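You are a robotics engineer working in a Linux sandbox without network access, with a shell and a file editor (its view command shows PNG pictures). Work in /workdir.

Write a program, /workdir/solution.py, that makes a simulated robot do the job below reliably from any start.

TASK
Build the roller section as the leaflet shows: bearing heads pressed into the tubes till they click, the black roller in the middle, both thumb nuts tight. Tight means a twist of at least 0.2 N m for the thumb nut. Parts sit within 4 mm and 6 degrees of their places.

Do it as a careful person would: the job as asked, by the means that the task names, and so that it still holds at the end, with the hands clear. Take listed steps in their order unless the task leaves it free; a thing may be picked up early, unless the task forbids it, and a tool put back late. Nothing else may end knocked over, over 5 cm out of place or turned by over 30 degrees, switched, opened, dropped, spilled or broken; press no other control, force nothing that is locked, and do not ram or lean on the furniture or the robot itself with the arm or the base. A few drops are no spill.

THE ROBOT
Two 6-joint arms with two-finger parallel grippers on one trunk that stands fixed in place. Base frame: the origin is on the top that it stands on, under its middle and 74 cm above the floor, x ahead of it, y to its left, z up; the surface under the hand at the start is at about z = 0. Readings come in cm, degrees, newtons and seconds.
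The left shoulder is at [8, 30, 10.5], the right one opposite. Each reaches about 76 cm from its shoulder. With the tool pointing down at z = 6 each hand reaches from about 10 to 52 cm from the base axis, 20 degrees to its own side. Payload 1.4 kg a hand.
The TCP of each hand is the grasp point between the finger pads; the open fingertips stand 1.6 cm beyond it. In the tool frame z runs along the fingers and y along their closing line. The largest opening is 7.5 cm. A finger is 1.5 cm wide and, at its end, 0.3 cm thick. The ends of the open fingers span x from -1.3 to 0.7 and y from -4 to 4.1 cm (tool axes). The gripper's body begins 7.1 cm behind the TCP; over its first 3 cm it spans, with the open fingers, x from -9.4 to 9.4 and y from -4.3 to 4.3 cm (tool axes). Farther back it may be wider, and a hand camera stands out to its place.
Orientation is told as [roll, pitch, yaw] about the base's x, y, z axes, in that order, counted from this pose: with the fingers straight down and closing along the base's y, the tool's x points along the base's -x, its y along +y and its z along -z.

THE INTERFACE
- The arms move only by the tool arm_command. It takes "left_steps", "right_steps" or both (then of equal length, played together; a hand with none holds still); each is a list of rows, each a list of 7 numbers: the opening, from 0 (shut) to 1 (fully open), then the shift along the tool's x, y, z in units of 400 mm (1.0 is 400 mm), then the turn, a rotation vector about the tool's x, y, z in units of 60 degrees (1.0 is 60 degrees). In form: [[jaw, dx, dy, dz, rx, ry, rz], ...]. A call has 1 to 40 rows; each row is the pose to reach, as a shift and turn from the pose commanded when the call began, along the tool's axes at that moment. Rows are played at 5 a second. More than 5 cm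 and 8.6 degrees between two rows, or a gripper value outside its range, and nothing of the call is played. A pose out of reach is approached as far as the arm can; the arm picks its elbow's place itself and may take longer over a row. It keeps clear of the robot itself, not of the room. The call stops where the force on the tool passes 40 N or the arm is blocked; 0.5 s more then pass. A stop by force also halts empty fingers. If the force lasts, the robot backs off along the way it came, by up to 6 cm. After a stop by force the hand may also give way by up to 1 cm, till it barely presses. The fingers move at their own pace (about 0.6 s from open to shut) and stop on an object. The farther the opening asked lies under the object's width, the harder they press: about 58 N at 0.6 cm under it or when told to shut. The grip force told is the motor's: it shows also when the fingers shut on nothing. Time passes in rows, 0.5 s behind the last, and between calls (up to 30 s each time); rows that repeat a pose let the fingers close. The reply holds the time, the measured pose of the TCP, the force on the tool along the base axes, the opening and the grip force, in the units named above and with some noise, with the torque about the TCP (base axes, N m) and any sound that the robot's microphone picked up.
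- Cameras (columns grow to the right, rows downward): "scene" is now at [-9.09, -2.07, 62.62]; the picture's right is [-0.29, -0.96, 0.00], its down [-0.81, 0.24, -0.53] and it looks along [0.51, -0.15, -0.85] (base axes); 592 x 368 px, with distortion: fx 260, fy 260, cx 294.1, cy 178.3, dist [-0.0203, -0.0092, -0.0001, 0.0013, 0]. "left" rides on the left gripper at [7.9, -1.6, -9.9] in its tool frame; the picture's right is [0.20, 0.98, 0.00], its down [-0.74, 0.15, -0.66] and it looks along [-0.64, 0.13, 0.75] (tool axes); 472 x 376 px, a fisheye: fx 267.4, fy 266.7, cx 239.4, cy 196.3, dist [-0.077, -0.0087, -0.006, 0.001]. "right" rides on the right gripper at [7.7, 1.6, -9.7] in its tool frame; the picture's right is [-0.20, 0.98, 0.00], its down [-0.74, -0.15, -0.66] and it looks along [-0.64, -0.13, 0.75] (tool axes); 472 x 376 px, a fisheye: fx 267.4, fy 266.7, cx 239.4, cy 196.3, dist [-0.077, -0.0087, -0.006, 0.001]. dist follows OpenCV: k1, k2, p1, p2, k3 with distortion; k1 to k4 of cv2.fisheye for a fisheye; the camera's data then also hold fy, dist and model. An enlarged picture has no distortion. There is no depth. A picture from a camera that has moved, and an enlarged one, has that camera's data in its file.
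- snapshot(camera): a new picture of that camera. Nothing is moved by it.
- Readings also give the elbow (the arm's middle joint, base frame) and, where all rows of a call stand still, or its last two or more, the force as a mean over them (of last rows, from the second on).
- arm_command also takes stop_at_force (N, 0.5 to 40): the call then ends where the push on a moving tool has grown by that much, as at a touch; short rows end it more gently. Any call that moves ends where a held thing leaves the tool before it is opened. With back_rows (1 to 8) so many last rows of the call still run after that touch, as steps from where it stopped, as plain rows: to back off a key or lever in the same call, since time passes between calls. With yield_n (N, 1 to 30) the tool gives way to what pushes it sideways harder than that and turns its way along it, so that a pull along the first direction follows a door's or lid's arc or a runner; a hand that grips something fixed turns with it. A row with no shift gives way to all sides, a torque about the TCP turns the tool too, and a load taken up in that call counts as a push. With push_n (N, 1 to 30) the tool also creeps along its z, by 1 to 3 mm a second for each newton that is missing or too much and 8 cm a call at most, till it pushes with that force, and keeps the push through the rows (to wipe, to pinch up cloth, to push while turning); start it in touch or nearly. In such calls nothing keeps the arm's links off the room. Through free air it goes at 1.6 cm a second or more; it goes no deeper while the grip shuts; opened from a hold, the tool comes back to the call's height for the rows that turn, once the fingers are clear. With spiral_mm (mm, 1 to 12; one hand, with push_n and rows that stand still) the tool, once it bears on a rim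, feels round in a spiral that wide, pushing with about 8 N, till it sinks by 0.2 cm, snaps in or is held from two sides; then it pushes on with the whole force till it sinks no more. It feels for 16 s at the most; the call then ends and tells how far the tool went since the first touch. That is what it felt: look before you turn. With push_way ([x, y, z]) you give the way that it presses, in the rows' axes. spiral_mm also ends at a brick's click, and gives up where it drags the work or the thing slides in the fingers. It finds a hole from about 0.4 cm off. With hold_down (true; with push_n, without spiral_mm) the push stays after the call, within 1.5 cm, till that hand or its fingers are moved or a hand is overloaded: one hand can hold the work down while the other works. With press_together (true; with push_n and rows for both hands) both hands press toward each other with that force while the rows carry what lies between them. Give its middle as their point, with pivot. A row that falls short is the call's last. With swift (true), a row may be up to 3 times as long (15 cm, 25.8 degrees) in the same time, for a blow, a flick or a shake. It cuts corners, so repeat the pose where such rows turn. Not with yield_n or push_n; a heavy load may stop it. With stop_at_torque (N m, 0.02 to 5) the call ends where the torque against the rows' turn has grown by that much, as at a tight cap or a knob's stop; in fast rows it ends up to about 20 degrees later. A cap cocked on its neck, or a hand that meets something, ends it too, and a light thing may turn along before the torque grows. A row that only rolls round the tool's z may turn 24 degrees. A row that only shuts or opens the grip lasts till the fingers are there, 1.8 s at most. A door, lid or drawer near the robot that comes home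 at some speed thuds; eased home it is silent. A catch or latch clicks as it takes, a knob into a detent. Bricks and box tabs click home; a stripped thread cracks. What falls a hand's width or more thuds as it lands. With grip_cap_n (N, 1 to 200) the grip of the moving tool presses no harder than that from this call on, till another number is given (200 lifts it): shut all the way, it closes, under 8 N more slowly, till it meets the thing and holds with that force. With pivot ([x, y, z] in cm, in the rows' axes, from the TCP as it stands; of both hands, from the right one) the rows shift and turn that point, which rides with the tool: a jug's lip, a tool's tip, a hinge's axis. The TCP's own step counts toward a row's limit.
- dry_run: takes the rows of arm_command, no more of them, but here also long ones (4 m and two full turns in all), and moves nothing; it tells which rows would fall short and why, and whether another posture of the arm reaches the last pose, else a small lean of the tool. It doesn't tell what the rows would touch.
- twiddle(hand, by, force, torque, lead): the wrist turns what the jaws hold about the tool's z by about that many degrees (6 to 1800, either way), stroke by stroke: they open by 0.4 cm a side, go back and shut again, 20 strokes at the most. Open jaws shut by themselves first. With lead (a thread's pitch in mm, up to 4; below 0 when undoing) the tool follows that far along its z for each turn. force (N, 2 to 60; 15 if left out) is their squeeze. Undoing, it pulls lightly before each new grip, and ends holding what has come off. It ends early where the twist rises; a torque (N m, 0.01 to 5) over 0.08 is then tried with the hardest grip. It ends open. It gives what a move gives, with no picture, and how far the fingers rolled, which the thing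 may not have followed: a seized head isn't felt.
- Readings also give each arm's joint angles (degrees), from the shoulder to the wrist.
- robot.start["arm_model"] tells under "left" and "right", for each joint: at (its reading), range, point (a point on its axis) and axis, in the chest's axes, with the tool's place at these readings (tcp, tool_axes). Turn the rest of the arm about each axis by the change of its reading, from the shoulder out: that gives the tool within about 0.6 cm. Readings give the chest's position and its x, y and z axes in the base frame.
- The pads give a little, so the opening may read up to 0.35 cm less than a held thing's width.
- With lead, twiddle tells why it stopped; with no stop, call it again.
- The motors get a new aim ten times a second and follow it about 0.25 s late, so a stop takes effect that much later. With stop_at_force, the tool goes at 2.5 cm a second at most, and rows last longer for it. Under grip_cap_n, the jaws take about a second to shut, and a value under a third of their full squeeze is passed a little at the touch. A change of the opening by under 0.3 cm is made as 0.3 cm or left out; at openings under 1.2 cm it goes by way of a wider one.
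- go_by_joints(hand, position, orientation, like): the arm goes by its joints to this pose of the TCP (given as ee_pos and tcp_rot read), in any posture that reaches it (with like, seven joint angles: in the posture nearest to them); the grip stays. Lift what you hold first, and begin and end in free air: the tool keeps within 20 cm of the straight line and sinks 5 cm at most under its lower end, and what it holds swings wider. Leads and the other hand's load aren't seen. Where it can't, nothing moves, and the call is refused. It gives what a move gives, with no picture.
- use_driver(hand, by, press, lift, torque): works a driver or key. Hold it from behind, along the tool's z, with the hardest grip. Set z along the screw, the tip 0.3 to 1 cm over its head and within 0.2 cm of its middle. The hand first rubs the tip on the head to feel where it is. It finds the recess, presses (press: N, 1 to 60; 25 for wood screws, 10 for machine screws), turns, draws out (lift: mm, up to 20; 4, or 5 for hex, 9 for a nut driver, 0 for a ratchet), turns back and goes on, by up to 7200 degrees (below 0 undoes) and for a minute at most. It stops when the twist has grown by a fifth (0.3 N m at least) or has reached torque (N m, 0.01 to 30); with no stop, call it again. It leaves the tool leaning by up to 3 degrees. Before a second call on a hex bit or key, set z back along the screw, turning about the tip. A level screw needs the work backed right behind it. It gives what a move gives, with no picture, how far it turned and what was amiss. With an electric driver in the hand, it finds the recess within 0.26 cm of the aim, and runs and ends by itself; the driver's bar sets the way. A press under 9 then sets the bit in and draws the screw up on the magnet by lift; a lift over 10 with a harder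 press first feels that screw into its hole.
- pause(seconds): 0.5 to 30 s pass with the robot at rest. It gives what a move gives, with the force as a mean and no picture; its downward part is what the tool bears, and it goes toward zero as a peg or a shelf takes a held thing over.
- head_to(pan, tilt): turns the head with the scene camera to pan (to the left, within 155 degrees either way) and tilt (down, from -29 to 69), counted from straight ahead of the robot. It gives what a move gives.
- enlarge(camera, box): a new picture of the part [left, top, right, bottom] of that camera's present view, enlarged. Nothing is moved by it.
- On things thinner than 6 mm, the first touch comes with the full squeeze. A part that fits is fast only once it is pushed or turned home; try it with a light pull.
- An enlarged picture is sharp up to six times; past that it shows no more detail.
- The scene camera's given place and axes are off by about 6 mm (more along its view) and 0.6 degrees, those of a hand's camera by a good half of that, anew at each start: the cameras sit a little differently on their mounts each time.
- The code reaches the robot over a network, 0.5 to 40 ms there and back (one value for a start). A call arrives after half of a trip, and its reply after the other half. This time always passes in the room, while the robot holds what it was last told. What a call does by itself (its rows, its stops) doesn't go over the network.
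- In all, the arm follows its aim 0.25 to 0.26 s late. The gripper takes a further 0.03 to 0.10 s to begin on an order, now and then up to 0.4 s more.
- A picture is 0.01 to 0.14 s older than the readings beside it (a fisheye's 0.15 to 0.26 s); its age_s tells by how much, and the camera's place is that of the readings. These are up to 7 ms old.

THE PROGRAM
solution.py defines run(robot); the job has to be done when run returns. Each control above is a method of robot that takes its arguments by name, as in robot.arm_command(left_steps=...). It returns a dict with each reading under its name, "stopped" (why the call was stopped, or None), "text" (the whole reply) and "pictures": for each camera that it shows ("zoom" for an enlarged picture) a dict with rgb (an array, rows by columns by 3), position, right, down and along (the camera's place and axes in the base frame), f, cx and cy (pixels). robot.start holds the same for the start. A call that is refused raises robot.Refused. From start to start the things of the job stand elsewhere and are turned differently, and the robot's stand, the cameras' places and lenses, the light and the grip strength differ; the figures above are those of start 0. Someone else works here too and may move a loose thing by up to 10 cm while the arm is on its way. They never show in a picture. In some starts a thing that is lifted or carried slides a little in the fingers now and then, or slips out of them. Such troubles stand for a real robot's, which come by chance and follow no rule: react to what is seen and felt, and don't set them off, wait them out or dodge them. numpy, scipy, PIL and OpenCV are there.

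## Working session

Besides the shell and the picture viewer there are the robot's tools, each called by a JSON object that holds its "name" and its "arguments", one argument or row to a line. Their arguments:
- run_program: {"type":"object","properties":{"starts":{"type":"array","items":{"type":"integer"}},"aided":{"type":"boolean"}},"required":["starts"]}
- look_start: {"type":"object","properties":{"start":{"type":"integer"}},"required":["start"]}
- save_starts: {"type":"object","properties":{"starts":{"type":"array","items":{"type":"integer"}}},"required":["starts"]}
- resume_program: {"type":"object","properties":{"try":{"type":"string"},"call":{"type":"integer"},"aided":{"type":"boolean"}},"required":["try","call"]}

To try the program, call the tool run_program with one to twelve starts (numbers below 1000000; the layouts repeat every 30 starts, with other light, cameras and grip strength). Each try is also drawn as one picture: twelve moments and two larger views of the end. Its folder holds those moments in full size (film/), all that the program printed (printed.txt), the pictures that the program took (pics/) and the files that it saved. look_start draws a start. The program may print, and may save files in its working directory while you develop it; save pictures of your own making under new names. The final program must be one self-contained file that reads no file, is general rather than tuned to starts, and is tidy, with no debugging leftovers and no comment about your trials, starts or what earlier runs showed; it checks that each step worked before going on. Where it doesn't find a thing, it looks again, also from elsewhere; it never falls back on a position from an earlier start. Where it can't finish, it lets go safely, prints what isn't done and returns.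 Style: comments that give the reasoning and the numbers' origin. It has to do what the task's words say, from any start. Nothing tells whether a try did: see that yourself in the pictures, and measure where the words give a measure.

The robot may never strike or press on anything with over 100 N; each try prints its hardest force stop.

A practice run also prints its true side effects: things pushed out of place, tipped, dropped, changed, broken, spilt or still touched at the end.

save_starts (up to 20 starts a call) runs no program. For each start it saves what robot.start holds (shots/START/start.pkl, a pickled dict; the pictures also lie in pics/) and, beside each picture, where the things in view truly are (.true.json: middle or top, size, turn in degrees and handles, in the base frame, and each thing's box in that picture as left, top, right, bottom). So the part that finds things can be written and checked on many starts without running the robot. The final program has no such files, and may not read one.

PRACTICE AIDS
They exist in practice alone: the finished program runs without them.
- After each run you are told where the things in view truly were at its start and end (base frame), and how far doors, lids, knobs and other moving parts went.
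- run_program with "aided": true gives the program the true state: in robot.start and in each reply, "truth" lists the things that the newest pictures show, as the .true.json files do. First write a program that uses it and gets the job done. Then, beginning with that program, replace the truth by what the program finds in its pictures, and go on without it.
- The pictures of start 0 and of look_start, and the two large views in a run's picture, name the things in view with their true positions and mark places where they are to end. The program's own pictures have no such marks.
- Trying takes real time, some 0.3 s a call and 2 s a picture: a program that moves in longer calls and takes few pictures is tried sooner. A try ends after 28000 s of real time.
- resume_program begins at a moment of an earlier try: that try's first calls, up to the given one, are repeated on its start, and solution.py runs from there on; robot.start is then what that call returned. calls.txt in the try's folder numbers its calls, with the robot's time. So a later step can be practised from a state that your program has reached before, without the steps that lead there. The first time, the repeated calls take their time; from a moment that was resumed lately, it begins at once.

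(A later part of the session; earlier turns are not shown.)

{"name": "run_program", "arguments": {
  "starts": [33,34,36,40,41,46,31,30,44,48],
  "aided": true
}}

```text
start 33: the program ran to its end; ended at 1937 s after 1138 calls; force stops 0; side effects: none; picture: runs/030_start33/film.png
truly, at the start (base frame, cm): roller frame middle [34.3, -4.5, 4.4], turned -86.0 degrees; steel roller tube middle [42.0, 19.8, 3.7], turned 0.0 degrees; rubber roller tube middle [26.0, 19.7, 3.7], turned 0.0 degrees; steel roller tube middle [34.0, 19.8, 3.7], turned 0.0 degrees; side guide middle [31.9, -36.3, 2.4], turned -93.0 degrees; side guide middle [37.6, -42.6, 2.4], turned 100.0 degrees; bearing head middle [40.7, -21.7, 3.1], turned 87.0 degrees; bearing head middle [40.3, -29.5, 3.1], turned 87.0 degrees; bearing head middle [29.3, -21.5, 3.1], turned -168.0 degrees; bearing head middle [32.3, -29.1, 3.1], turned 87.0 degrees; bearing head middle [20.0, -21.4, 3.1], turned 93.0 degrees; bearing head middle [24.3, -28.7, 3.1], turned 87.0 degrees; thumb nut middle [33.8, 34.0, 2.1], turned 29.0 degrees; thumb nut middle [28.0, 31.1, 2.1], turned 175.0 degrees; tube board middle [33.6, 25.3, 1.8], turned -90.0 degrees; bearing board middle [31.7, -31.1, 0.6], turned -93.0 degrees
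truly, at the end (base frame, cm): roller frame middle [34.3, -4.5, 4.4], turned -86.0 degrees; steel roller tube middle [26.8, -5.1, 4.1], turned 4.0 degrees; rubber roller tube middle [34.3, -4.5, 4.1], turned -176.0 degrees; steel roller tube middle [41.8, -4.0, 4.1], turned -176.0 degrees; side guide middle [34.9, -12.8, 6.2], turned -86.0 degrees; side guide middle [33.7, 3.7, 6.2], turned 94.0 degrees; bearing head middle [42.3, -11.1, 4.1], turned -176.0 degrees; bearing head middle [41.3, 3.0, 4.1], turned 4.0 degrees; bearing head middle [34.8, -11.5, 4.1], turned -176.0 degrees; bearing head middle [33.8, 2.5, 4.1], turned 4.0 degrees; bearing head middle [26.3, 2.0, 4.1], turned 4.0 degrees; bearing head middle [27.3, -12.1, 4.1], turned -176.0 degrees; thumb nut middle [38.6, -12.4, 8.3], turned -87.0 degrees; thumb nut middle [30.0, 3.4, 8.3], turned 70.0 degrees; orange wiper middle [30.2, 50.7, 1.9], its own corners [[20.3, 48.6, 2.6], [21.5, 56.3, 0.1], [40.1, 60.6, 0.1], [27.6, 46.5, 1.0]], 28% lying open
The roller section is built.

start 34: the program ran to its end; ended at 1934 s after 1161 calls; force stops 0; side effects: none; picture: runs/030_start34/film.png
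truly, at the start (base frame, cm): roller frame middle [37.9, -7.1, 4.4], turned -82.0 degrees; steel roller tube middle [45.6, 16.4, 3.7], turned 1.0 degrees; rubber roller tube middle [29.6, 16.1, 3.7], turned 1.0 degrees; steel roller tube middle [37.6, 16.3, 3.7], turned 1.0 degrees; side guide middle [36.3, -41.2, 2.4], turned -97.0 degrees; side guide middle [29.0, -45.5, 2.4], turned 94.0 degrees; bearing head middle [49.3, -28.4, 3.1], turned -85.0 degrees; bearing head middle [45.0, -35.0, 3.1], turned 83.0 degrees; bearing head middle [38.0, -26.3, 3.1], turned 83.0 degrees; bearing head middle [35.0, -34.8, 3.1], turned 134.0 degrees; bearing head middle [30.0, -25.4, 3.1], turned 83.0 degrees; bearing head middle [25.3, -32.0, 3.1], turned -22.0 degrees; thumb nut middle [25.8, 32.4, 2.1], turned -153.0 degrees; thumb nut middle [30.1, 26.6, 2.1], turned 91.0 degrees; tube board middle [37.2, 21.7, 1.8], turned -89.0 degrees; bearing board middle [36.4, -36.0, 0.6], turned -97.0 degrees
truly, at the end (base frame, cm): roller frame middle [37.9, -7.1, 4.4], turned -82.0 degrees; steel roller tube middle [30.4, -8.1, 4.1], turned -172.0 degrees; rubber roller tube middle [37.9, -7.1, 4.1], turned -172.0 degrees; steel roller tube middle [45.3, -6.1, 4.1], turned 8.0 degrees; side guide middle [36.8, 1.1, 6.2], turned -82.0 degrees; side guide middle [39.0, -15.3, 6.2], turned 98.0 degrees; bearing head middle [46.3, -13.0, 4.1], turned 8.0 degrees; bearing head middle [31.4, -15.1, 4.1], turned -172.0 degrees; bearing head middle [36.9, -0.1, 4.1], turned 8.0 degrees; bearing head middle [38.8, -14.0, 4.1], turned -172.0 degrees; bearing head middle [44.4, 0.9, 4.1], turned 7.0 degrees; bearing head middle [29.5, -1.2, 4.1], turned -172.0 degrees; thumb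 nut middle [33.1, 0.5, 8.3], turned 101.0 degrees; thumb nut middle [42.7, -14.7, 8.3], turned 12.0 degrees
the black roller: the fingers missed the bearing head
the black roller: the fingers missed the bearing head
The roller section is built.

start 36: the program ran to its end; ended at 2079 s after 1193 calls; force stops 0; side effects: none; picture: runs/030_start36/film.png
truly, at the start (base frame, cm): roller frame middle [28.5, -6.9, 4.4], turned -81.0 degrees; steel roller tube middle [40.8, 14.0, 3.7], turned 0.0 degrees; rubber roller tube middle [24.8, 14.0, 3.7], turned 0.0 degrees; steel roller tube middle [32.8, 14.0, 3.7], turned 0.0 degrees; side guide middle [33.0, -40.7, 2.4], turned -90.0 degrees; side guide middle [35.4, -52.1, 1.2], turned -90.0 degrees; bearing head middle [44.0, -26.9, 3.1], turned 3.0 degrees; bearing head middle [40.1, -35.2, 3.1], turned -111.0 degrees; bearing head middle [33.0, -25.7, 3.1], turned 90.0 degrees; bearing head middle [33.0, -33.5, 3.1], turned 90.0 degrees; bearing head middle [19.8, -23.2, 3.1], turned 176.0 degrees; bearing head middle [25.0, -33.5, 3.1], turned 90.0 degrees; thumb nut middle [27.9, 32.7, 2.1], turned -146.0 degrees; thumb nut middle [28.4, 26.5, 2.1], turned 66.0 degrees; bearing board middle [32.5, -35.5, 0.6], turned -90.0 degrees; tube board middle [32.5, 19.5, 1.8], turned -90.0 degrees
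truly, at the end (base frame, cm): roller frame middle [28.5, -6.9, 4.4], turned -81.0 degrees; steel roller tube middle [21.1, -8.1, 4.1], turned -171.0 degrees; rubber roller tube middle [28.6, -6.9, 4.1], turned 9.0 degrees; steel roller tube middle [35.9, -5.7, 4.1], turned 9.0 degrees; side guide middle [27.2, 1.3, 6.2], turned -81.0 degrees; side guide middle [29.8, -15.1, 6.2], turned -81.0 degrees; bearing head middle [34.9, 1.3, 4.1], turned -171.0 degrees; bearing head middle [27.5, 0.0, 4.1], turned -171.0 degrees; bearing head middle [37.0, -12.6, 4.1], turned 9.0 degrees; bearing head middle [29.7, -13.9, 4.1], turned -171.0 degrees; bearing head middle [22.2, -15.0, 4.1], turned -171.0 degrees; bearing head middle [20.1, -1.1, 4.1], turned 9.0 degrees; thumb nut middle [23.5, 0.6, 8.3], turned 94.0 degrees; thumb nut middle [33.5, -14.4, 8.3], turned -51.0 degrees; orange wiper middle [30.2, 45.7, 1.9], its own corners [[20.3, 43.6, 2.6], [21.5, 51.3, 0.1], [40.1, 55.6, 0.1], [27.3, 41.2, 1.0]], 28% lying open
the first steel roller: no free way for the left arm
the second steel roller: the right arm stopped: stopped in row 12 (right hand): the held thing left the tool; the commanded pose is now the measured one
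the second steel roller: the right arm stopped: stopped in row 10 (right hand): the held thing left the tool; the commanded pose is now the measured one
the first guide: the right arm stopped: stopped in row 1 (right hand): the held thing left the tool; the commanded pose is now the measured one
The roller section is built.

start 40: the program ran to its end; ended at 1951 s after 1112 calls; force stops 0; side effects: none; picture: runs/030_start40/film.png
truly, at the start (base frame, cm): roller frame middle [35.0, -3.8, 4.4], turned -82.0 degrees; steel roller tube middle [42.2, 20.4, 3.7], turned -1.0 degrees; rubber roller tube middle [26.2, 20.6, 3.7], turned -1.0 degrees; steel roller tube middle [34.2, 20.5, 3.7], turned -1.0 degrees; side guide middle [33.0, -35.7, 2.4], turned -90.0 degrees; side guide middle [27.3, -46.9, 1.2], turned -91.0 degrees; bearing head middle [41.0, -20.7, 3.1], turned 90.0 degrees; bearing head middle [42.2, -29.4, 3.1], turned 171.0 degrees; bearing head middle [33.0, -20.7, 3.1], turned 90.0 degrees; bearing head middle [33.0, -28.5, 3.1], turned 90.0 degrees; bearing head middle [25.0, -20.7, 3.1], turned 90.0 degrees; bearing head middle [21.5, -29.7, 3.1], turned -116.0 degrees; thumb nut middle [21.3, 37.5, 2.1], turned 117.0 degrees; thumb nut middle [32.6, 30.6, 2.1], turned 31.0 degrees; tube board middle [33.9, 26.0, 1.8], turned -91.0 degrees; bearing board middle [32.5, -30.5, 0.6], turned -90.0 degrees
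truly, at the end (base frame, cm): roller frame middle [35.0, -3.8, 4.4], turned -82.0 degrees; steel roller tube middle [27.5, -4.8, 4.1], turned 8.0 degrees; rubber roller tube middle [35.0, -3.9, 4.1], turned -172.0 degrees; steel roller tube middle [42.4, -2.9, 4.1], turned 7.0 degrees; side guide middle [36.0, -12.0, 6.2], turned -83.0 degrees; side guide middle [33.9, 4.3, 6.2], turned -82.0 degrees; bearing head middle [43.4, -9.8, 4.1], turned -172.0 degrees; bearing head middle [41.5, 4.1, 4.1], turned 8.0 degrees; bearing head middle [35.9, -10.8, 4.1], turned -172.0 degrees; bearing head middle [34.0, 3.1, 4.1], turned 8.0 degrees; bearing head middle [26.6, 2.1, 4.1], turned 8.0 degrees; bearing head middle [28.5, -11.8, 4.1], turned 8.0 degrees; thumb nut middle [30.2, 3.8, 8.3], turned 55.0 degrees; thumb nut middle [39.8, -11.5, 8.3], turned -62.0 degrees; orange wiper middle [30.2, 50.7, 1.9], its own corners [[20.3, 48.6, 2.6], [21.5, 56.3, 0.1], [40.1, 60.6, 0.1], [27.6, 46.5, 1.1]], 28% lying open
the first steel roller: the frame is not in sight
the first steel roller: the frame is not in sight
the black roller: the left arm stopped: stopped in row 10 (left hand): the held thing left the tool; the commanded pose is now the measured one
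The roller section is built.

start 41: the program ran to its end; ended at 2070 s after 1218 calls; force stops 0; side effects: none; picture: runs/030_start41/film.png
truly, at the start (base frame, cm): roller frame middle [34.4, -5.6, 4.4], turned -88.0 degrees; steel roller tube middle [46.2, 16.0, 3.7], turned 3.0 degrees; rubber roller tube middle [30.2, 15.2, 3.7], turned 3.0 degrees; steel roller tube middle [38.2, 15.6, 3.7], turned 3.0 degrees; side guide middle [35.6, -40.3, 2.4], turned -100.0 degrees; side guide middle [42.4, -48.7, 2.4], turned -121.0 degrees; bearing head middle [47.8, -24.4, 3.1], turned -144.0 degrees; bearing head middle [44.7, -34.6, 3.1], turned 80.0 degrees; bearing head middle [38.2, -25.5, 3.1], turned 80.0 degrees; bearing head middle [36.9, -33.2, 3.1], turned 80.0 degrees; bearing head middle [30.4, -24.1, 3.1], turned 80.0 degrees; bearing head middle [29.0, -31.8, 3.1], turned 80.0 degrees; thumb nut middle [36.3, 32.6, 2.1], turned -11.0 degrees; thumb nut middle [30.4, 25.7, 2.1], turned 93.0 degrees; bearing board middle [36.0, -35.0, 0.6], turned -100.0 degrees; tube board middle [37.6, 21.1, 1.8], turned -87.0 degrees
truly, at the end (base frame, cm): roller frame middle [34.4, -5.7, 4.4], turned -88.0 degrees; steel roller tube middle [42.0, -5.3, 4.1], turned 2.0 degrees; rubber roller tube middle [34.4, -5.7, 4.1], turned -178.0 degrees; steel roller tube middle [26.9, -5.9, 4.1], turned 2.0 degrees; side guide middle [34.0, 2.6, 6.2], turned -88.0 degrees; side guide middle [34.7, -13.9, 6.2], turned -87.0 degrees; bearing head middle [41.7, 1.7, 4.1], turned 2.0 degrees; bearing head middle [42.2, -12.4, 4.1], turned -178.0 degrees; bearing head middle [34.1, 1.4, 4.1], turned 2.0 degrees; bearing head middle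 [27.2, -13.0, 4.1], turned -178.0 degrees; bearing head middle [26.7, 1.1, 4.1], turned 2.0 degrees; bearing head middle [34.7, -12.7, 4.1], turned -178.0 degrees; thumb nut middle [38.5, -13.7, 8.3], turned 176.0 degrees; thumb nut middle [30.4, 2.4, 8.3], turned -1.0 degrees; orange wiper middle [35.2, 45.7, 1.9], its own corners [[25.3, 43.6, 2.6], [26.5, 51.3, 0.1], [45.1, 55.6, 0.1], [32.6, 41.5, 1.2]], 28% lying open
the first steel roller: the left arm stopped: stopped in row 9 (left hand): the held thing left the tool; the commanded pose is now the measured one
the second steel roller: no hand can get at the steel tube
the second steel roller: no hand can get at the steel tube
The roller section is built.

start 46: the program ran to its end; ended at 1725 s after 1015 calls; force stops 0; side effects: none; picture: runs/030_start46/film.png
truly, at the start (base frame, cm): roller frame middle [34.0, 2.7, 4.4], turned -99.0 degrees; steel roller tube middle [45.8, 24.0, 3.7], turned 0.0 degrees; rubber roller tube middle [29.8, 24.0, 3.7], turned 0.0 degrees; steel roller tube middle [37.8, 24.0, 3.7], turned 0.0 degrees; side guide middle [38.0, -30.7, 2.4], turned -90.0 degrees; side guide middle [44.4, -37.2, 2.4], turned 75.0 degrees; bearing head middle [46.0, -15.7, 3.1], turned 90.0 degrees; bearing head middle [46.0, -23.5, 3.1], turned 90.0 degrees; bearing head middle [38.0, -15.7, 3.1], turned 90.0 degrees; bearing head middle [38.7, -25.1, 3.1], turned -6.0 degrees; bearing head middle [30.0, -15.7, 3.1], turned 90.0 degrees; bearing head middle [24.8, -22.6, 3.1], turned 19.0 degrees; thumb nut middle [33.6, 44.7, 0.9], turned -77.0 degrees; thumb nut middle [38.5, 36.5, 2.1], turned 87.0 degrees; tube board middle [37.5, 29.5, 1.8], turned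 -90.0 degrees; bearing board middle [37.5, -25.5, 0.6], turned -90.0 degrees
truly, at the end (base frame, cm): roller frame middle [34.0, 2.7, 4.4], turned -99.0 degrees; steel roller tube middle [26.6, 3.9, 4.1], turned -9.0 degrees; rubber roller tube middle [34.0, 2.7, 4.1], turned 171.0 degrees; steel roller tube middle [41.4, 1.5, 4.1], turned 171.0 degrees; side guide middle [32.7, -5.4, 6.2], turned -99.0 degrees; side guide middle [35.3, 10.8, 6.2], turned 81.0 degrees; bearing head middle [42.5, 8.5, 4.1], turned -9.0 degrees; bearing head middle [32.9, -4.3, 4.1], turned 171.0 degrees; bearing head middle [35.1, 9.6, 4.1], turned -9.0 degrees; bearing head middle [27.7, 10.9, 4.1], turned 171.0 degrees; bearing head middle [40.4, -5.4, 4.1], turned -9.0 degrees; bearing head middle [25.5, -3.0, 4.1], turned 171.0 degrees; thumb nut middle [31.5, 11.3, 8.3], turned 113.0 degrees; thumb nut middle [36.4, -6.0, 8.3], turned -5.0 degrees; orange wiper middle [35.2, 55.7, 1.9], its own corners [[25.3, 53.6, 2.6], [26.5, 61.3, 0.1], [45.1, 65.6, 0.1], [32.4, 51.3, 1.0]], 28% lying open
solution.py:544: RuntimeWarning: divide by zero encountered in divide
  layer *= np.median((rgb[inside & filled] + 1) / (layer[inside & filled] + 1))
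The roller section is built.

start 31: the program ran to its end; ended at 2142 s after 1240 calls; force stops 0; side effects: none; picture: runs/030_start31/film.png
truly, at the start (base frame, cm): roller frame middle [31.8, -12.8, 4.4], turned -102.0 degrees; steel roller tube middle [42.2, 8.7, 3.7], turned 2.0 degrees; rubber roller tube middle [26.2, 8.2, 3.7], turned 2.0 degrees; steel roller tube middle [34.2, 8.5, 3.7], turned 2.0 degrees; side guide middle [33.0, -45.7, 2.4], turned -90.0 degrees; side guide middle [27.0, -53.8, 2.4], turned 113.0 degrees; bearing head middle [41.0, -30.7, 3.1], turned 90.0 degrees; bearing head middle [41.0, -38.5, 3.1], turned 90.0 degrees; bearing head middle [34.2, -28.9, 3.1], turned 103.0 degrees; bearing head middle [33.0, -38.5, 3.1], turned 90.0 degrees; bearing head middle [20.5, -30.0, 3.1], turned -155.0 degrees; bearing head middle [21.9, -38.2, 3.1], turned 63.0 degrees; thumb nut middle [37.4, 27.5, 2.1], turned 97.0 degrees; thumb nut middle [28.4, 18.0, 2.1], turned -161.0 degrees; bearing board middle [32.5, -40.5, 0.6], turned -90.0 degrees; orange wiper middle [30.2, 40.7, 1.9], its own corners [[20.3, 38.6, 2.6], [21.5, 46.3, 0.1], [40.1, 50.6, 0.1], [27.3, 36.2, 1.0]], 28% lying open
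truly, at the end (base frame, cm): roller frame middle [31.8, -12.8, 4.4], turned -102.0 degrees; steel roller tube middle [24.5, -11.2, 4.1], turned 168.0 degrees; rubber roller tube middle [31.8, -12.8, 4.1], turned 168.0 degrees; steel roller tube middle [39.1, -14.3, 4.1], turned -12.0 degrees; side guide middle [30.0, -20.8, 6.2], turned -102.0 degrees; side guide middle [33.5, -4.7, 6.2], turned 78.0 degrees; bearing head middle [40.6, -7.4, 4.1], turned -12.0 degrees; bearing head middle [37.6, -21.2, 4.1], turned 168.0 degrees; bearing head middle [33.2, -5.9, 4.1], turned -12.0 degrees; bearing head middle [30.3, -19.7, 4.1], turned 168.0 degrees; bearing head middle [23.0, -18.1, 4.1], turned -12.0 degrees; bearing head middle [25.9, -4.3, 4.1], turned -12.0 degrees; thumb nut middle [29.8, -4.0, 8.3], turned -1.0 degrees; thumb nut middle [33.7, -21.6, 8.3], turned 110.0 degrees; bearing board middle [32.5, -40.5, 0.6], turned -90.0 degrees
the first steel roller: the steel tube could not be fetched
The roller section is built.

start 30: the program ran to its end; ended at 2092 s after 1203 calls; force stops 0; side effects: none; picture: runs/030_start30/film.png
truly, at the start (base frame, cm): roller frame middle [39.2, -6.9, 4.4], turned -92.0 degrees; steel roller tube middle [45.9, 14.6, 3.7], turned 2.0 degrees; rubber roller tube middle [29.9, 14.0, 3.7], turned 2.0 degrees; steel roller tube middle [37.9, 14.3, 3.7], turned 2.0 degrees; side guide middle [29.4, -40.9, 2.4], turned 98.0 degrees; side guide middle [37.9, -50.7, 2.1], turned 113.0 degrees; bearing head middle [48.0, -22.8, 3.1], turned -136.0 degrees; bearing head middle [48.1, -34.1, 3.1], turned -168.0 degrees; bearing head middle [39.2, -24.6, 3.1], turned -107.0 degrees; bearing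 head middle [38.0, -33.5, 3.1], turned 90.0 degrees; bearing head middle [30.0, -25.7, 3.1], turned 90.0 degrees; bearing head middle [30.0, -33.5, 3.1], turned 90.0 degrees; thumb nut middle [28.9, 34.0, 1.2], turned -170.0 degrees; thumb nut middle [30.1, 24.5, 2.1], turned 92.0 degrees; bearing board middle [37.5, -35.5, 0.6], turned -90.0 degrees; tube board middle [37.3, 19.8, 1.8], turned -88.0 degrees
truly, at the end (base frame, cm): roller frame middle [39.0, -7.1, 4.4], turned -91.0 degrees; steel roller tube middle [31.6, -6.9, 4.1], turned -1.0 degrees; rubber roller tube middle [39.0, -7.0, 4.1], turned -1.0 degrees; steel roller tube middle [46.6, -7.3, 4.1], turned 179.0 degrees; side guide middle [39.2, 1.2, 6.2], turned 89.0 degrees; side guide middle [38.8, -15.3, 6.2], turned 89.0 degrees; bearing head middle [46.7, -0.2, 4.1], turned -1.0 degrees; bearing head middle [38.9, -14.1, 4.1], turned 179.0 degrees; bearing head middle [46.4, -14.3, 4.1], turned 179.0 degrees; bearing head middle [31.7, 0.1, 4.1], turned -1.0 degrees; bearing head middle [31.4, -13.9, 4.1], turned 179.0 degrees; bearing head middle [39.1, 0.0, 4.1], turned -1.0 degrees; thumb nut middle [42.6, -15.4, 8.3], turned 20.0 degrees; thumb nut middle [35.5, 1.2, 8.3], turned -8.0 degrees
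the first steel roller: the left arm stopped: stopped in row 7 (left hand): the held thing left the tool; the commanded pose is now the measured one
the first steel roller: the right arm stopped: stopped in row 11 (right hand): the held thing left the tool; the commanded pose is now the measured one
the black roller: the right arm stopped: stopped in row 7 (right hand): the held thing left the tool; the commanded pose is now the measured one
The roller section is built.

start 44: the program ran to its end; ended at 2088 s after 1242 calls; force stops 0; side effects: none; picture: runs/030_start44/film.png
truly, at the start (base frame, cm): roller frame middle [25.7, -12.8, 4.4], turned 174.0 degrees; steel roller tube middle [46.0, 10.2, 3.7], turned 3.0 degrees; rubber roller tube middle [30.1, 9.4, 3.7], turned 3.0 degrees; steel roller tube middle [38.0, 9.8, 3.7], turned 3.0 degrees; side guide middle [38.0, -45.7, 2.4], turned -90.0 degrees; side guide middle [34.7, -55.8, 2.1], turned -68.0 degrees; bearing head middle [48.2, -30.9, 3.1], turned -180.0 degrees; bearing head middle [46.0, -38.5, 3.1], turned 90.0 degrees; bearing head middle [38.0, -30.7, 3.1], turned 90.0 degrees; bearing head middle [38.0, -38.5, 3.1], turned 90.0 degrees; bearing head middle [26.4, -30.0, 3.1], turned 138.0 degrees; bearing head middle [30.0, -38.5, 3.1], turned 90.0 degrees; thumb nut middle [23.0, 22.9, 1.3], turned 101.0 degrees; thumb nut middle [36.5, 21.0, 2.1], turned 7.0 degrees; orange wiper middle [35.2, 40.7, 1.9], its own corners [[25.3, 38.6, 2.6], [26.5, 46.3, 0.1], [45.1, 50.6, 0.1], [32.3, 36.2, 1.0]], 28% lying open; tube board middle [37.4, 15.3, 1.8], turned -87.0 degrees
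truly, at the end (base frame, cm): roller frame middle [25.7, -12.8, 4.4], turned 174.0 degrees; steel roller tube middle [26.5, -5.3, 4.1], turned 84.0 degrees; rubber roller tube middle [25.5, -12.9, 3.6], turned 68.0 degrees; steel roller tube middle [25.0, -20.2, 4.1], turned 84.0 degrees; side guide middle [17.6, -12.0, 6.2], turned -5.0 degrees; side guide middle [34.0, -13.6, 6.2], turned -6.0 degrees; bearing head middle [32.0, -21.0, 4.1], turned 84.0 degrees; bearing head middle [19.5, -4.6, 4.1], turned 84.0 degrees; bearing head middle [18.0, -19.5, 4.1], turned 84.0 degrees; bearing head middle [32.5, -13.5, 4.1], turned -89.0 degrees; bearing head middle [33.5, -6.0, 4.1], turned -96.0 degrees; bearing head middle [8.8, -11.0, 1.9], turned 93.0 degrees; thumb nut middle [34.3, -9.8, 8.3], turned -121.0 degrees; thumb nut middle [17.2, -15.7, 8.3], turned -103.0 degrees
the black roller: the black tube does not go into its place
the second guide: the frame is not where it should be
The roller section is built.

start 48: the program ran to its end; ended at 1314 s after 766 calls; force stops 0; side effects: none; picture: runs/030_start48/film.png
truly, at the start (base frame, cm): roller frame middle [25.9, 1.4, 4.4], turned 91.0 degrees; steel roller tube middle [45.8, 24.0, 3.7], turned 0.0 degrees; rubber roller tube middle [29.8, 24.0, 3.7], turned 0.0 degrees; steel roller tube middle [37.8, 24.0, 3.7], turned 0.0 degrees; side guide middle [41.1, -31.3, 2.4], turned -88.0 degrees; side guide middle [38.0, -36.2, 2.4], turned -90.0 degrees; bearing head middle [46.0, -15.7, 3.1], turned 90.0 degrees; bearing head middle [46.0, -23.5, 3.1], turned 90.0 degrees; bearing head middle [38.0, -15.7, 3.1], turned 90.0 degrees; bearing head middle [38.0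, -23.5, 3.1], turned 90.0 degrees; bearing head middle [23.3, -14.3, 2.7], turned 13.0 degrees; bearing head middle [30.0, -23.5, 3.1], turned 90.0 degrees; thumb nut middle [23.4, 41.2, 1.1], turned 175.0 degrees; thumb nut middle [30.5, 34.5, 2.1], turned 90.0 degrees; tube board middle [37.5, 29.5, 1.8], turned -90.0 degrees; bearing board middle [37.5, -25.5, 0.6], turned -90.0 degrees
truly, at the end (base frame, cm): roller frame middle [25.9, 1.4, 4.4], turned 91.0 degrees; steel roller tube middle [18.4, 1.2, 4.1], turned 1.0 degrees; rubber roller tube middle [25.8, 1.5, 4.1], turned -179.0 degrees; steel roller tube middle [33.3, 1.5, 4.1], turned -179.0 degrees; side guide middle [16.4, -12.4, 1.8], turned 45.0 degrees; side guide middle [26.0, -6.8, 6.4], turned -89.0 degrees; bearing head middle [33.5, -5.5, 4.1], turned 1.0 degrees; bearing head middle [25.7, 8.6, 4.1], turned 1.0 degrees; bearing head middle [26.0, -5.5, 4.1], turned -179.0 degrees; bearing head middle [33.2, 8.6, 4.1], turned 1.0 degrees; bearing head middle [18.6, -5.9, 4.1], turned 1.0 degrees; bearing head middle [18.3, 8.2, 4.1], turned 1.0 degrees; thumb nut middle [23.4, 41.2, 1.1], turned 175.0 degrees; thumb nut middle [30.4, 34.5, 2.1], turned 90.0 degrees; orange wiper middle [35.2, 55.7, 1.9], its own corners [[25.3, 53.6, 2.6], [26.5, 61.3, 0.1], [45.1, 65.6, 0.1], [32.3, 51.2, 1.0]], 28% lying open
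the first steel roller: the left arm stopped: stopped in row 16 (left hand): the arm was blocked; the commanded pose is now the measured one
the second guide: the frame is not where it should be
the second guide: the frame is not where it should be
the second guide: the frame is not where it should be
the second guide: the frame is not where it should be
the second guide: the frame is not where it should be
the second guide: the frame is not where it should be
the second guide: the frame is not where it should be
the second guide: the frame is not where it should be
the second guide: the frame is not where it should be
the second guide: the frame is not where it should be
Not done: the second guide, the first thumb nut, the second thumb nut
```

```bash
cd /workdir; grep -n "SETBACK\|real \|CHECKPOINT" runs/030_start44/out.txt
```

```text
28:[47|88] CHECKPOINT calibrated
39:[80|133] CHECKPOINT calibrated
93:[156|272] CHECKPOINT pressed
138:[219|388] CHECKPOINT pressed
162:[256|462] CHECKPOINT done 1
220:[321|573] CHECKPOINT pressed
259:[377|674] CHECKPOINT pressed
430:[573|961] SETBACK the black tube does not go into its place
453:[604|999] CHECKPOINT done 2
497:[659|1094] CHECKPOINT pressed
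542:[721|1206] CHECKPOINT pressed
568:[759|1270] CHECKPOINT done 3
612:[810|1340] CHECKPOINT done 4
636:[837|1380] SETBACK the frame is not where it should be
657:[868|1427] CHECKPOINT done 5
681:[904|1478] CHECKPOINT nut on
802:[1049|1747] CHECKPOINT done 6
826:[1087|1819] CHECKPOINT nut on
947:[1233|2080] CHECKPOINT done 7
949:[1242|2088] real 3157.61 cpu 244.89
```

View /workdir/runs/030_start44/film.png

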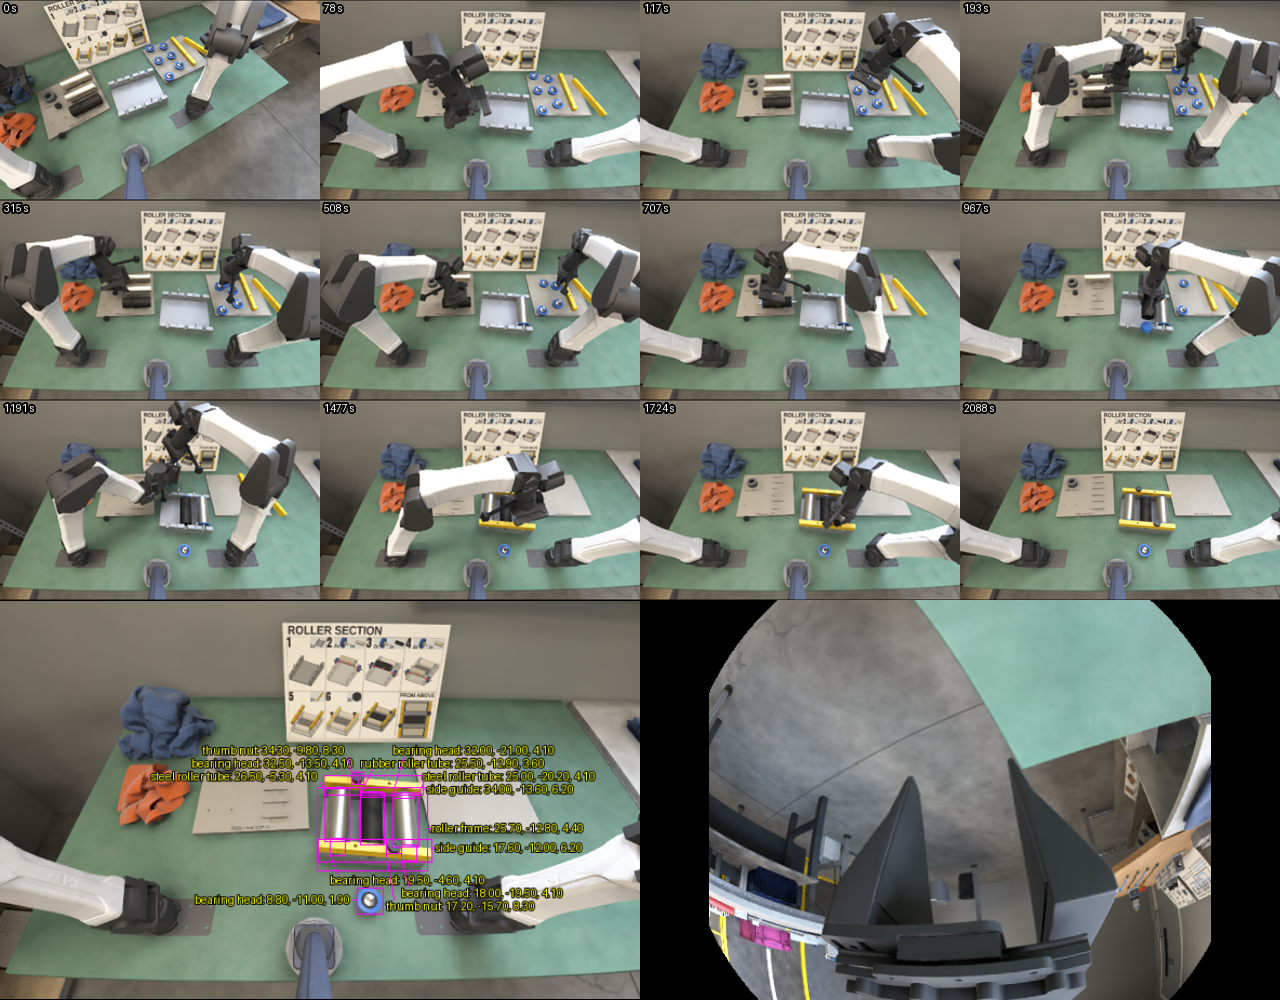

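```bash
cd /workdir && sed -n 163,455p runs/030_start44/out.txt | grep -v settle | cut -c1-230 | head -210
```

```text
[265|467]   sight frame 0.77 0.81 529 [-0.02 -0.    0.08] 0.27 err[-0.76  0.24  0.17] t0
[265|467]   sight black tube 1.00 0.88 131 [-0.08 -0.    0.19] 0.05 err[-1.01  0.27  0.29] t90
[265|467]   sight steel tube 0.87 0.83 129 [ 0.16  0.02 -0.13] 0.18 err[-0.77  0.4  -0.04] t90
[265|467]   sight side guide 0.98 1.00 182 [-0.08  0.11  0.12] 0.91 err[-0.67  0.22  0.13] t10
[265|467]   sight side guide 0.97 0.79 182 [-0.1   0.1   0.13] 0.29 err[-0.76  0.3   0.22] t0
[265|467]   sight bearing head 0.77 0.89 149 [ 0.12 -0.09 -0.19] 0.51 err[-0.61  0.06 -0.16] t0
[265|467]   sight bearing head 0.75 0.89 150 [ 0.05 -0.05 -0.09] 0.43 err[-0.62  0.09 -0.06] t0
[265|467]   sight bearing head 0.68 0.90 149 [ 0.13 -0.11 -0.17] 0.54 err[-0.51  0.07 -0.14] t0
[265|467]   sight bearing head 0.44 0.60 25 [-1.47  1.39 -2.23] 11.17 err[ 0.92 -1.72 -2.23] t0
[265|467]   sight thumb nut 0.88 1.00 75 [-0.09 -0.05  0.17] 0.31 err[-1.02  0.26  0.19] t0
[265|467]   sight thumb nut 0.65 0.97 76 [ 0.05  0.01 -0.05] 1.75 err[-0.9   0.33  0.05] t62
[265|467]   sight frame 0.93 1.00 96 [ 0.06  0.01 -0.  ] 0.06 err[10.9  28.43 -3.8 ] t0
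[265|467]   sight frame 0.90 0.91 99 [ 0.04 -0.03 -0.04] 0.09 err[ 11.18 -27.53  -3.84] t0
[265|467] found frame 1.01 [42.   23.87  2.66] 
[265|467] found bearing head 1.11 [ 42.63 -35.29   2.65] err[-0.27 -0.09 -0.45] t0
[265|467] plans [6.91 6.09 5.5  6.33 6.15 6.46]
[265|467] pick right bearing head [ 37.35 -38.32   3.13] 0.80 3.02 [-0.34  0.    2.69] [ 0.34  0.   -0.94]
[268|484]   sight bearing head 0.94 0.93 144 [ 0.12  0.07 -0.01] 0.68 err[-0.53  0.25  0.02] t0
[271|489]   took bearing head 0.87 1.00 [-0.09 -0.02 -0.19]
[274|492]   sight bearing head 0.91 0.93 118 [-0.02 -0.01 -0.03] 0.04 err[-0.53  0.22  0.  ] t1
[274|492] pick left black tube [29.17  9.67  3.8 ] 0.67 2.48 [0.  0.  1.5] [-0.94  0.   -0.34]
[277|500]   sight black tube 0.76 1.00 149 [ 0.17 -0.07 -0.08] 1.06 err[-0.77  0.2   0.02] t90
[282|508]   took black tube 4.94 5.00 [0.   0.09 0.03]
[285|512]   sight black tube 0.75 0.88 143 [-0.01 -0.03  0.05] 0.14 err[-0.73  0.11  0.11] t89
[285|512] hover left black tube 2.31 [12.   1.   6.5] [0. 0. 1.] [-0.66 -0.67 -0.34]
[288|522]   sight black tube 0.84 1.00 143 [ 0.01 -0.    0.01] 0.14 err[-0.79  0.13  0.01] t1
[291|527] hover right bearing head 3.04 [12.    1.21 12.94] [0.01 0.01 1.  ] [ 0.07  0.32 -0.94]
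[294|533]   sight bearing head 0.94 0.98 118 [ 0.02 -0.   -0.  ] 0.15 err[-0.63  0.12  0.09] t1
[294|533]   sight black tube 0.80 0.96 60 [ 0.16 -0.07  0.24] 0.36 err[-0.71  0.1   0.19] t1
[299|539]   sight bearing head 0.94 1.00 120 [ 0.01 -0.01  0.01] 0.24 err[-0.82  0.18  0.11] t1
[299|539]   descent bearing head [ 0.08 -0.02  1.35] [-0.1, 0.0, 7.8]
[302|543]   sight bearing head 0.94 1.00 118 [ 0.02 -0.   -0.  ] 0.18 err[-0.82  0.22  0.12] t1
[302|543]   sight black tube 0.84 0.92 66 [-0.05  0.06  0.19] 0.42 err[-0.91  0.23  0.14] t1
[311|553]   sight bearing head 0.96 1.00 117 [ 0.01 -0.    0.  ] 0.13 err[-0.84  0.16  0.09] t1
[311|553]   descent bearing head [ 0.01 -0.02  0.28] [0.0, 0.6, 0.7]
[312|555]   push 10 [11.98  1.13 13.23] [1.0, 1.4, 7.7] 
[313|556]   push 18 [11.96  1.04 13.15] [0.3, 0.2, 16.1] 
[314|558]   > arm_command heard: snap
[314|558]   push 24 [11.94  0.84 12.89] [1.4, -0.4, 21.2] snap
[321|573]   sight black tube 0.86 1.00 183 [0.03 0.   0.02] 1.32 err[-0.76  0.19  1.17] t0
[321|573] CHECKPOINT pressed
[321|573] plans [4.89 4.97 5.36 5.32 5.12 5.67]
[321|573] hover left black tube 4.96 [29.17  9.67  3.8 ] [-0.06  1.    0.01] [ 0.02 -0.31 -0.95]
[324|584]   sight black tube 0.86 0.90 183 [-0.02 -0.01  0.  ] 0.33 err[-0.81  1.38  0.1 ] t88
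[331|596] pick right bearing head [ 29.33 -38.36   3.13] 0.80 3.58 [-0.5   0.    2.62] [ 0.5   0.   -0.87]
[334|602]   sight bearing head 0.95 0.90 152 [ 0.09  0.09 -0.  ] 0.63 err[-0.58  0.23  0.03] t0
[338|607]   took bearing head 0.88 1.00 [-0.04  0.03  0.02]
[341|611]   sight bearing head 0.97 0.92 132 [ 0.   -0.01  0.07] 0.08 err[-0.57  0.22  0.05] t1
[341|611] pick left black tube [29.08 10.85  3.86] 2.58 1.83 [ 0.   0.  -1.5] [-0.98  0.    0.17]
[344|615]   sight black tube 0.98 1.00 113 [ 0.47  0.21 -0.12] 0.86 err[-0.84  1.47  0.02] t90
[347|620]   took black tube 4.89 5.00 [-0.05 -0.07 -0.01]
[350|624]   sight black tube 0.88 1.00 74 [-0.05 -0.02 -0.04] 0.16 err[-0.88  1.51  0.08] t90
[350|624] hover left black tube 1.62 [12.   -3.    8.95] [ 0. -0. -1.] [-0.25 -0.95 -0.17]
[353|632]   sight black tube 0.83 0.91 74 [-0.05  0.01 -0.  ] 0.16 err[-0.76  0.19 -1.15] t178
[359|642] hover right bearing head 2.83 [11.69 -2.9  15.41] [-0.01  0.02  1.  ] [ 0.15  0.47 -0.87]
[362|648]   sight bearing head 0.94 1.00 132 [ 0.01 -0.01  0.01] 0.18 err[-0.84  0.14  0.12] t2
[362|648]   sight black tube 0.81 0.77 66 [0.03 0.08 0.14] 0.56 err[-0.73  0.24 -1.12] t178
[367|654]   sight bearing head 0.93 0.89 122 [ 0.02  0.   -0.  ] 0.21 err[-0.73  0.14  0.04] t2
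[367|654]   descent bearing head [0.03 0.02 0.22] [0.2, 0.2, 0.1]
[368|656]   push 10 [11.66 -2.9  15.59] [0.6, 0.6, 9.5] 
[369|657]   push 18 [11.79 -3.12 15.3 ] [-0.8, 0.9, 16.4] 
[370|658]   > arm_command heard: snap
[370|658]   push 24 [11.78 -3.25 14.87] [0.2, 0.2, 21.2] snap
[377|674]   sight black tube 0.76 0.78 90 [-0.05  0.04 -0.  ] 0.26 err[-0.77  0.14  0.06] t179
[377|674] CHECKPOINT pressed
[377|674] hover left black tube 3.87 [29.17  9.67  3.8 ] [ 0.06 -1.   -0.01] [-0.02  0.19 -0.98]
[380|685]   sight black tube 0.76 0.83 90 [-0.05 -0.01  0.  ] 0.14 err[-0.76  0.27  0.08] t89
[385|694] pick right black tube [29.2   9.58  3.75] 0.59 0.90 [0. 0. 0.] [-0.94  0.   -0.34]
[389|708]   sight black tube 0.90 0.86 206 [ 0.22 -0.13  0.1 ] 0.14 err[-0.78  0.15  0.15] t90
[392|713]   took black tube 4.89 5.00 [ 0.03 -0.03 -0.28]
[395|717]   sight black tube 0.87 0.80 189 [ 0.03  0.06 -0.07] 0.17 err[-0.86  0.25  0.22] t91
[395|717] hover right black tube 0.89 [ 24.97 -12.57   4.1 ] [-1.    0.09  0.  ] [ 0.34 -0.03 -0.94]
[398|724]   sight black tube 0.87 0.82 191 [ 0.01 -0.03  0.01] 1.94 err[-0.72  0.17  0.08] t94
[398|724]   sight frame 0.66 0.92 250 [0.11 0.04 0.04] 0.08 err[-0.63  0.27  0.13] t0
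[407|735]   sight black tube 0.85 0.84 169 [ 0.03 -0.03  0.09] 6.50 err[-0.73  0.28  0.04] t96
[407|735]   sight frame 0.69 0.96 211 [0.05 0.11 0.03] 0.07 err[-0.68  0.34  0.12] t0
[414|746]   > arm_command heard: pop
[417|748]   sight black tube 0.60 0.80 149 [-0.19 -0.   -0.  ] 4.70 err[-0.9   0.21  0.11] t82
[417|748]   descent black tube [ 0.02 -0.03  1.79  0.14 -0.01 -0.04] [-1.6, -1.6, 5.0]
[420|754]   sight black tube 0.46 0.73 186 [ 0.5  -0.1  -0.09] 0.48 err[-0.33  0.24  0.07] t89
[420|754]   sight frame 0.70 0.88 192 [0.07 0.09 0.05] 0.16 err[-0.67  0.33  0.14] t0
[430|767]   sight black tube 0.41 0.78 186 [ 0.06 -0.11 -0.04] 0.98 err[-0.8   0.24  0.11] t88
[430|767]   descent black tube [0.33 0.   1.81 0.33 0.01 1.36] [0.2, -2.5, 5.7]
[433|772]   sight black tube 0.45 0.76 184 [ 0.12 -0.05 -0.06] 0.22 err[-0.78  0.27  0.03] t89
[433|772]   sight frame 0.68 0.96 194 [0.07 0.09 0.05] 0.09 err[-0.67  0.32  0.14] t0
[442|782]   sight black tube 0.45 0.77 162 [-0.67  0.05 -0.12] 1.39 err[-1.52  0.32  0.01] t90
[442|782]   sight frame 0.66 0.92 207 [0.06 0.03 0.05] 0.18 err[-0.68  0.27  0.14] t0
[452|795]   sight black tube 0.51 0.80 173 [-0.01 -0.04  0.02] 1.64 err[-0.93  0.19  0.06] t90
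[452|795]   descent black tube [0.09 0.   1.5  0.09 0.   1.72] [1.0, 1.4, 3.4]
[455|799]   sight black tube 0.81 0.78 179 [-0.13 -0.01 -0.06] 0.83 err[-1.03  0.34  0.08] t89
[455|799]   sight frame 0.70 0.96 212 [0.05 0.12 0.06] 0.09 err[-0.69  0.35  0.15] t0
[464|812]   sight black tube 0.55 0.80 158 [ 0.15 -0.04 -0.04] 5.90 err[-0.89  0.19  0.04] t83
[464|812]   descent black tube [ 0.16 -0.15  1.69  0.27 -0.19 -0.14] [-1.0, 1.3, 3.6]
[467|818]   sight black tube 0.51 0.83 118 [-1.85  0.23  0.07] 3.39 err[-2.73  0.58  0.16] t89
[467|818]   sight frame 0.68 0.87 196 [0.04 0.1  0.06] 0.06 err[-0.69  0.33  0.15] t0
[476|828]   sight black tube 0.42 0.84 127 [ 0.26  0.01 -0.05] 1.46 err[-2.23  0.5   0.33] t95
[476|828]   sight frame 0.68 0.94 202 [ 0.25  0.06 -0.01] 0.14 err[-0.49  0.29  0.08] t0
[485|839]   sight black tube 0.45 0.81 130 [ 0.37  0.   -0.07] 1.46 err[-2.13  0.53  0.29] t96
[485|839]   sight frame 0.67 0.93 199 [ 0.24  0.09 -0.01] 0.16 err[-0.5   0.32  0.08] t0
[496|857]   sight black tube 0.49 0.89 156 [ 1.94 -0.2  -0.39] 6.55 err[-0.62  0.3   0.07] t86
[496|857]   descent black tube [-1.42  0.12  1.32 -1.42  0.01  2.02] [-4.5, -0.1, 8.6]
[499|862]   sight black tube 0.45 0.87 155 [ 1.93 -0.18 -0.42] 6.61 err[-0.56  0.35  0.08] t87
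[499|862]   sight frame 0.67 1.00 209 [0.22 0.12 0.06] 0.25 err[-0.53  0.34  0.15] t0
[508|874]   sight black tube 0.50 0.87 153 [ 1.83 -0.18 -0.4 ] 6.52 err[-0.57  0.35  0.09] t87
[508|874]   sight frame 0.65 1.00 229 [0.31 0.21 0.08] 0.38 err[-0.45  0.42  0.17] t0
[517|885]   sight black tube 0.47 0.73 155 [ 0.07 -0.04 -0.02] 0.12 err[-0.59  0.22  0.08] t90
[517|885]   sight frame 0.61 0.96 235 [0.17 0.08 0.05] 0.07 err[-0.57  0.3   0.14] t0
[528|901]   sight black tube 0.48 0.83 148 [ 0.08 -0.04 -0.04] 3.31 err[-0.64  0.3   0.05] t85
[528|901]   descent black tube [0.37 0.33 1.61 0.37 0.31 1.27] [-0.1, 0.7, 1.2]
[531|905]   sight black tube 0.50 0.77 148 [-0.   -0.03 -0.03] 3.38 err[-0.69  0.34  0.18] t85
[531|905]   sight frame 0.66 0.91 257 [0.16 0.11 0.09] 0.05 err[-0.57  0.34  0.18] t0
[540|915]   sight black tube 0.49 0.79 148 [-0.03 -0.03 -0.03] 3.31 err[-0.76  0.25  0.1 ] t86
[540|915]   sight frame 0.64 0.93 246 [0.07 0.07 0.05] 0.04 err[-0.66  0.29  0.14] t0
[550|928]   sight black tube 0.46 0.79 152 [ 0.27 -0.06 -0.05] 3.18 err[-0.5   0.19  0.04] t85
[550|928]   descent black tube [0.53 0.3  1.59 0.53 0.18 1.1 ] [0.2, -0.5, 1.8]
[553|933]   sight black tube 0.58 0.77 148 [-0.   -0.03 -0.03] 3.52 err[-0.77  0.25  0.13] t85
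[553|933]   sight frame 0.66 0.94 253 [0.1  0.09 0.04] 0.03 err[-0.63  0.32  0.13] t0
[562|944]   sight black tube 0.51 0.77 148 [-0.04 -0.03  0.  ] 0.16 err[-0.82  0.32  0.11] t89
[562|944]   sight frame 0.60 0.93 244 [0.09 0.08 0.08] 0.06 err[-0.65  0.3   0.17] t0
[572|957]   sight black tube 0.46 0.75 149 [ 0.32 -0.08 -0.08] 3.57 err[-0.38  0.19 -0.03] t84
[572|957]   descent black tube [ 0.6  -0.01  1.24  0.61  0.09  0.9 ] [-1.0, 0.5, 4.1]
[573|961] SETBACK the black tube does not go into its place
[586|970]   sight frame 0.72 0.85 529 [-0.01  0.    0.1 ] 0.28 err[-0.74  0.25  0.19] t0
[586|970]   sight steel tube 0.85 0.84 131 [ 0.13  0.   -0.1 ] 0.22 err[-0.81  0.39 -0.01] t90
[586|970]   sight bearing head 0.75 0.89 149 [ 0.13 -0.11 -0.22] 0.55 err[-0.59  0.04 -0.19] t0
[586|970]   sight thumb nut 0.88 1.00 75 [-0.09 -0.05  0.16] 0.26 err[-1.02  0.26  0.18] t0
[586|970]   sight thumb nut 0.66 0.95 76 [ 0.08  0.03 -0.12] 1.88 err[-0.87  0.36 -0.02] t62
[586|970]   sight frame 0.94 1.00 96 [ 0.05  0.01 -0.  ] 0.04 err[10.88 28.43 -3.8 ] t0
[586|970]   sight frame 0.93 0.98 61 [ 0.02 -0.03 -0.02] 0.08 err[ 11.16 -27.52  -3.82] t0
[586|970]   sight frame 0.89 1.00 83 [-0.52 -0.24  0.66] 1.24 err[15.75 36.42 -1.08] t0
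[586|970]   sight bearing head 0.72 0.94 148 [ 0.14 -0.1  -0.17] 0.34 err[-0.51  0.07 -0.16] t0
[586|970] hover right black tube 1.05 [ 24.97 -12.57   4.1 ] [-1.    0.09  0.  ] [ 0.09 -0.01 -1.  ]
[589|980]   sight black tube 0.48 0.75 146 [-0.54  0.04 -0.  ] 4.80 err[-1.24  0.32  0.09] t86
[589|980]   sight frame 0.65 0.96 250 [0.06 0.07 0.05] 0.05 err[-0.68  0.29  0.14] t0
[599|992]   sight black tube 0.53 0.74 133 [-0.02 -0.04 -0.03] 3.58 err[-0.7   0.3   0.11] t87
[599|992]   descent black tube [-0.23 -0.05  0.01 -0.21 -0.14 -0.88] [1.5, -0.7, 6.6]
[604|999]   sight black tube 0.69 0.80 166 [0.02 0.02 0.01] 0.13 err[-0.67  0.32  0.12] t87
[604|999] CHECKPOINT done 2
[613|1004]   sight frame 0.68 0.79 687 [ 0.01 -0.01  0.07] 0.22 err[-0.73  0.23  0.16] t0
[613|1004]   sight steel tube 0.86 0.81 131 [ 0.12  0.   -0.09] 0.21 err[-0.82  0.39 -0.  ] t90
```

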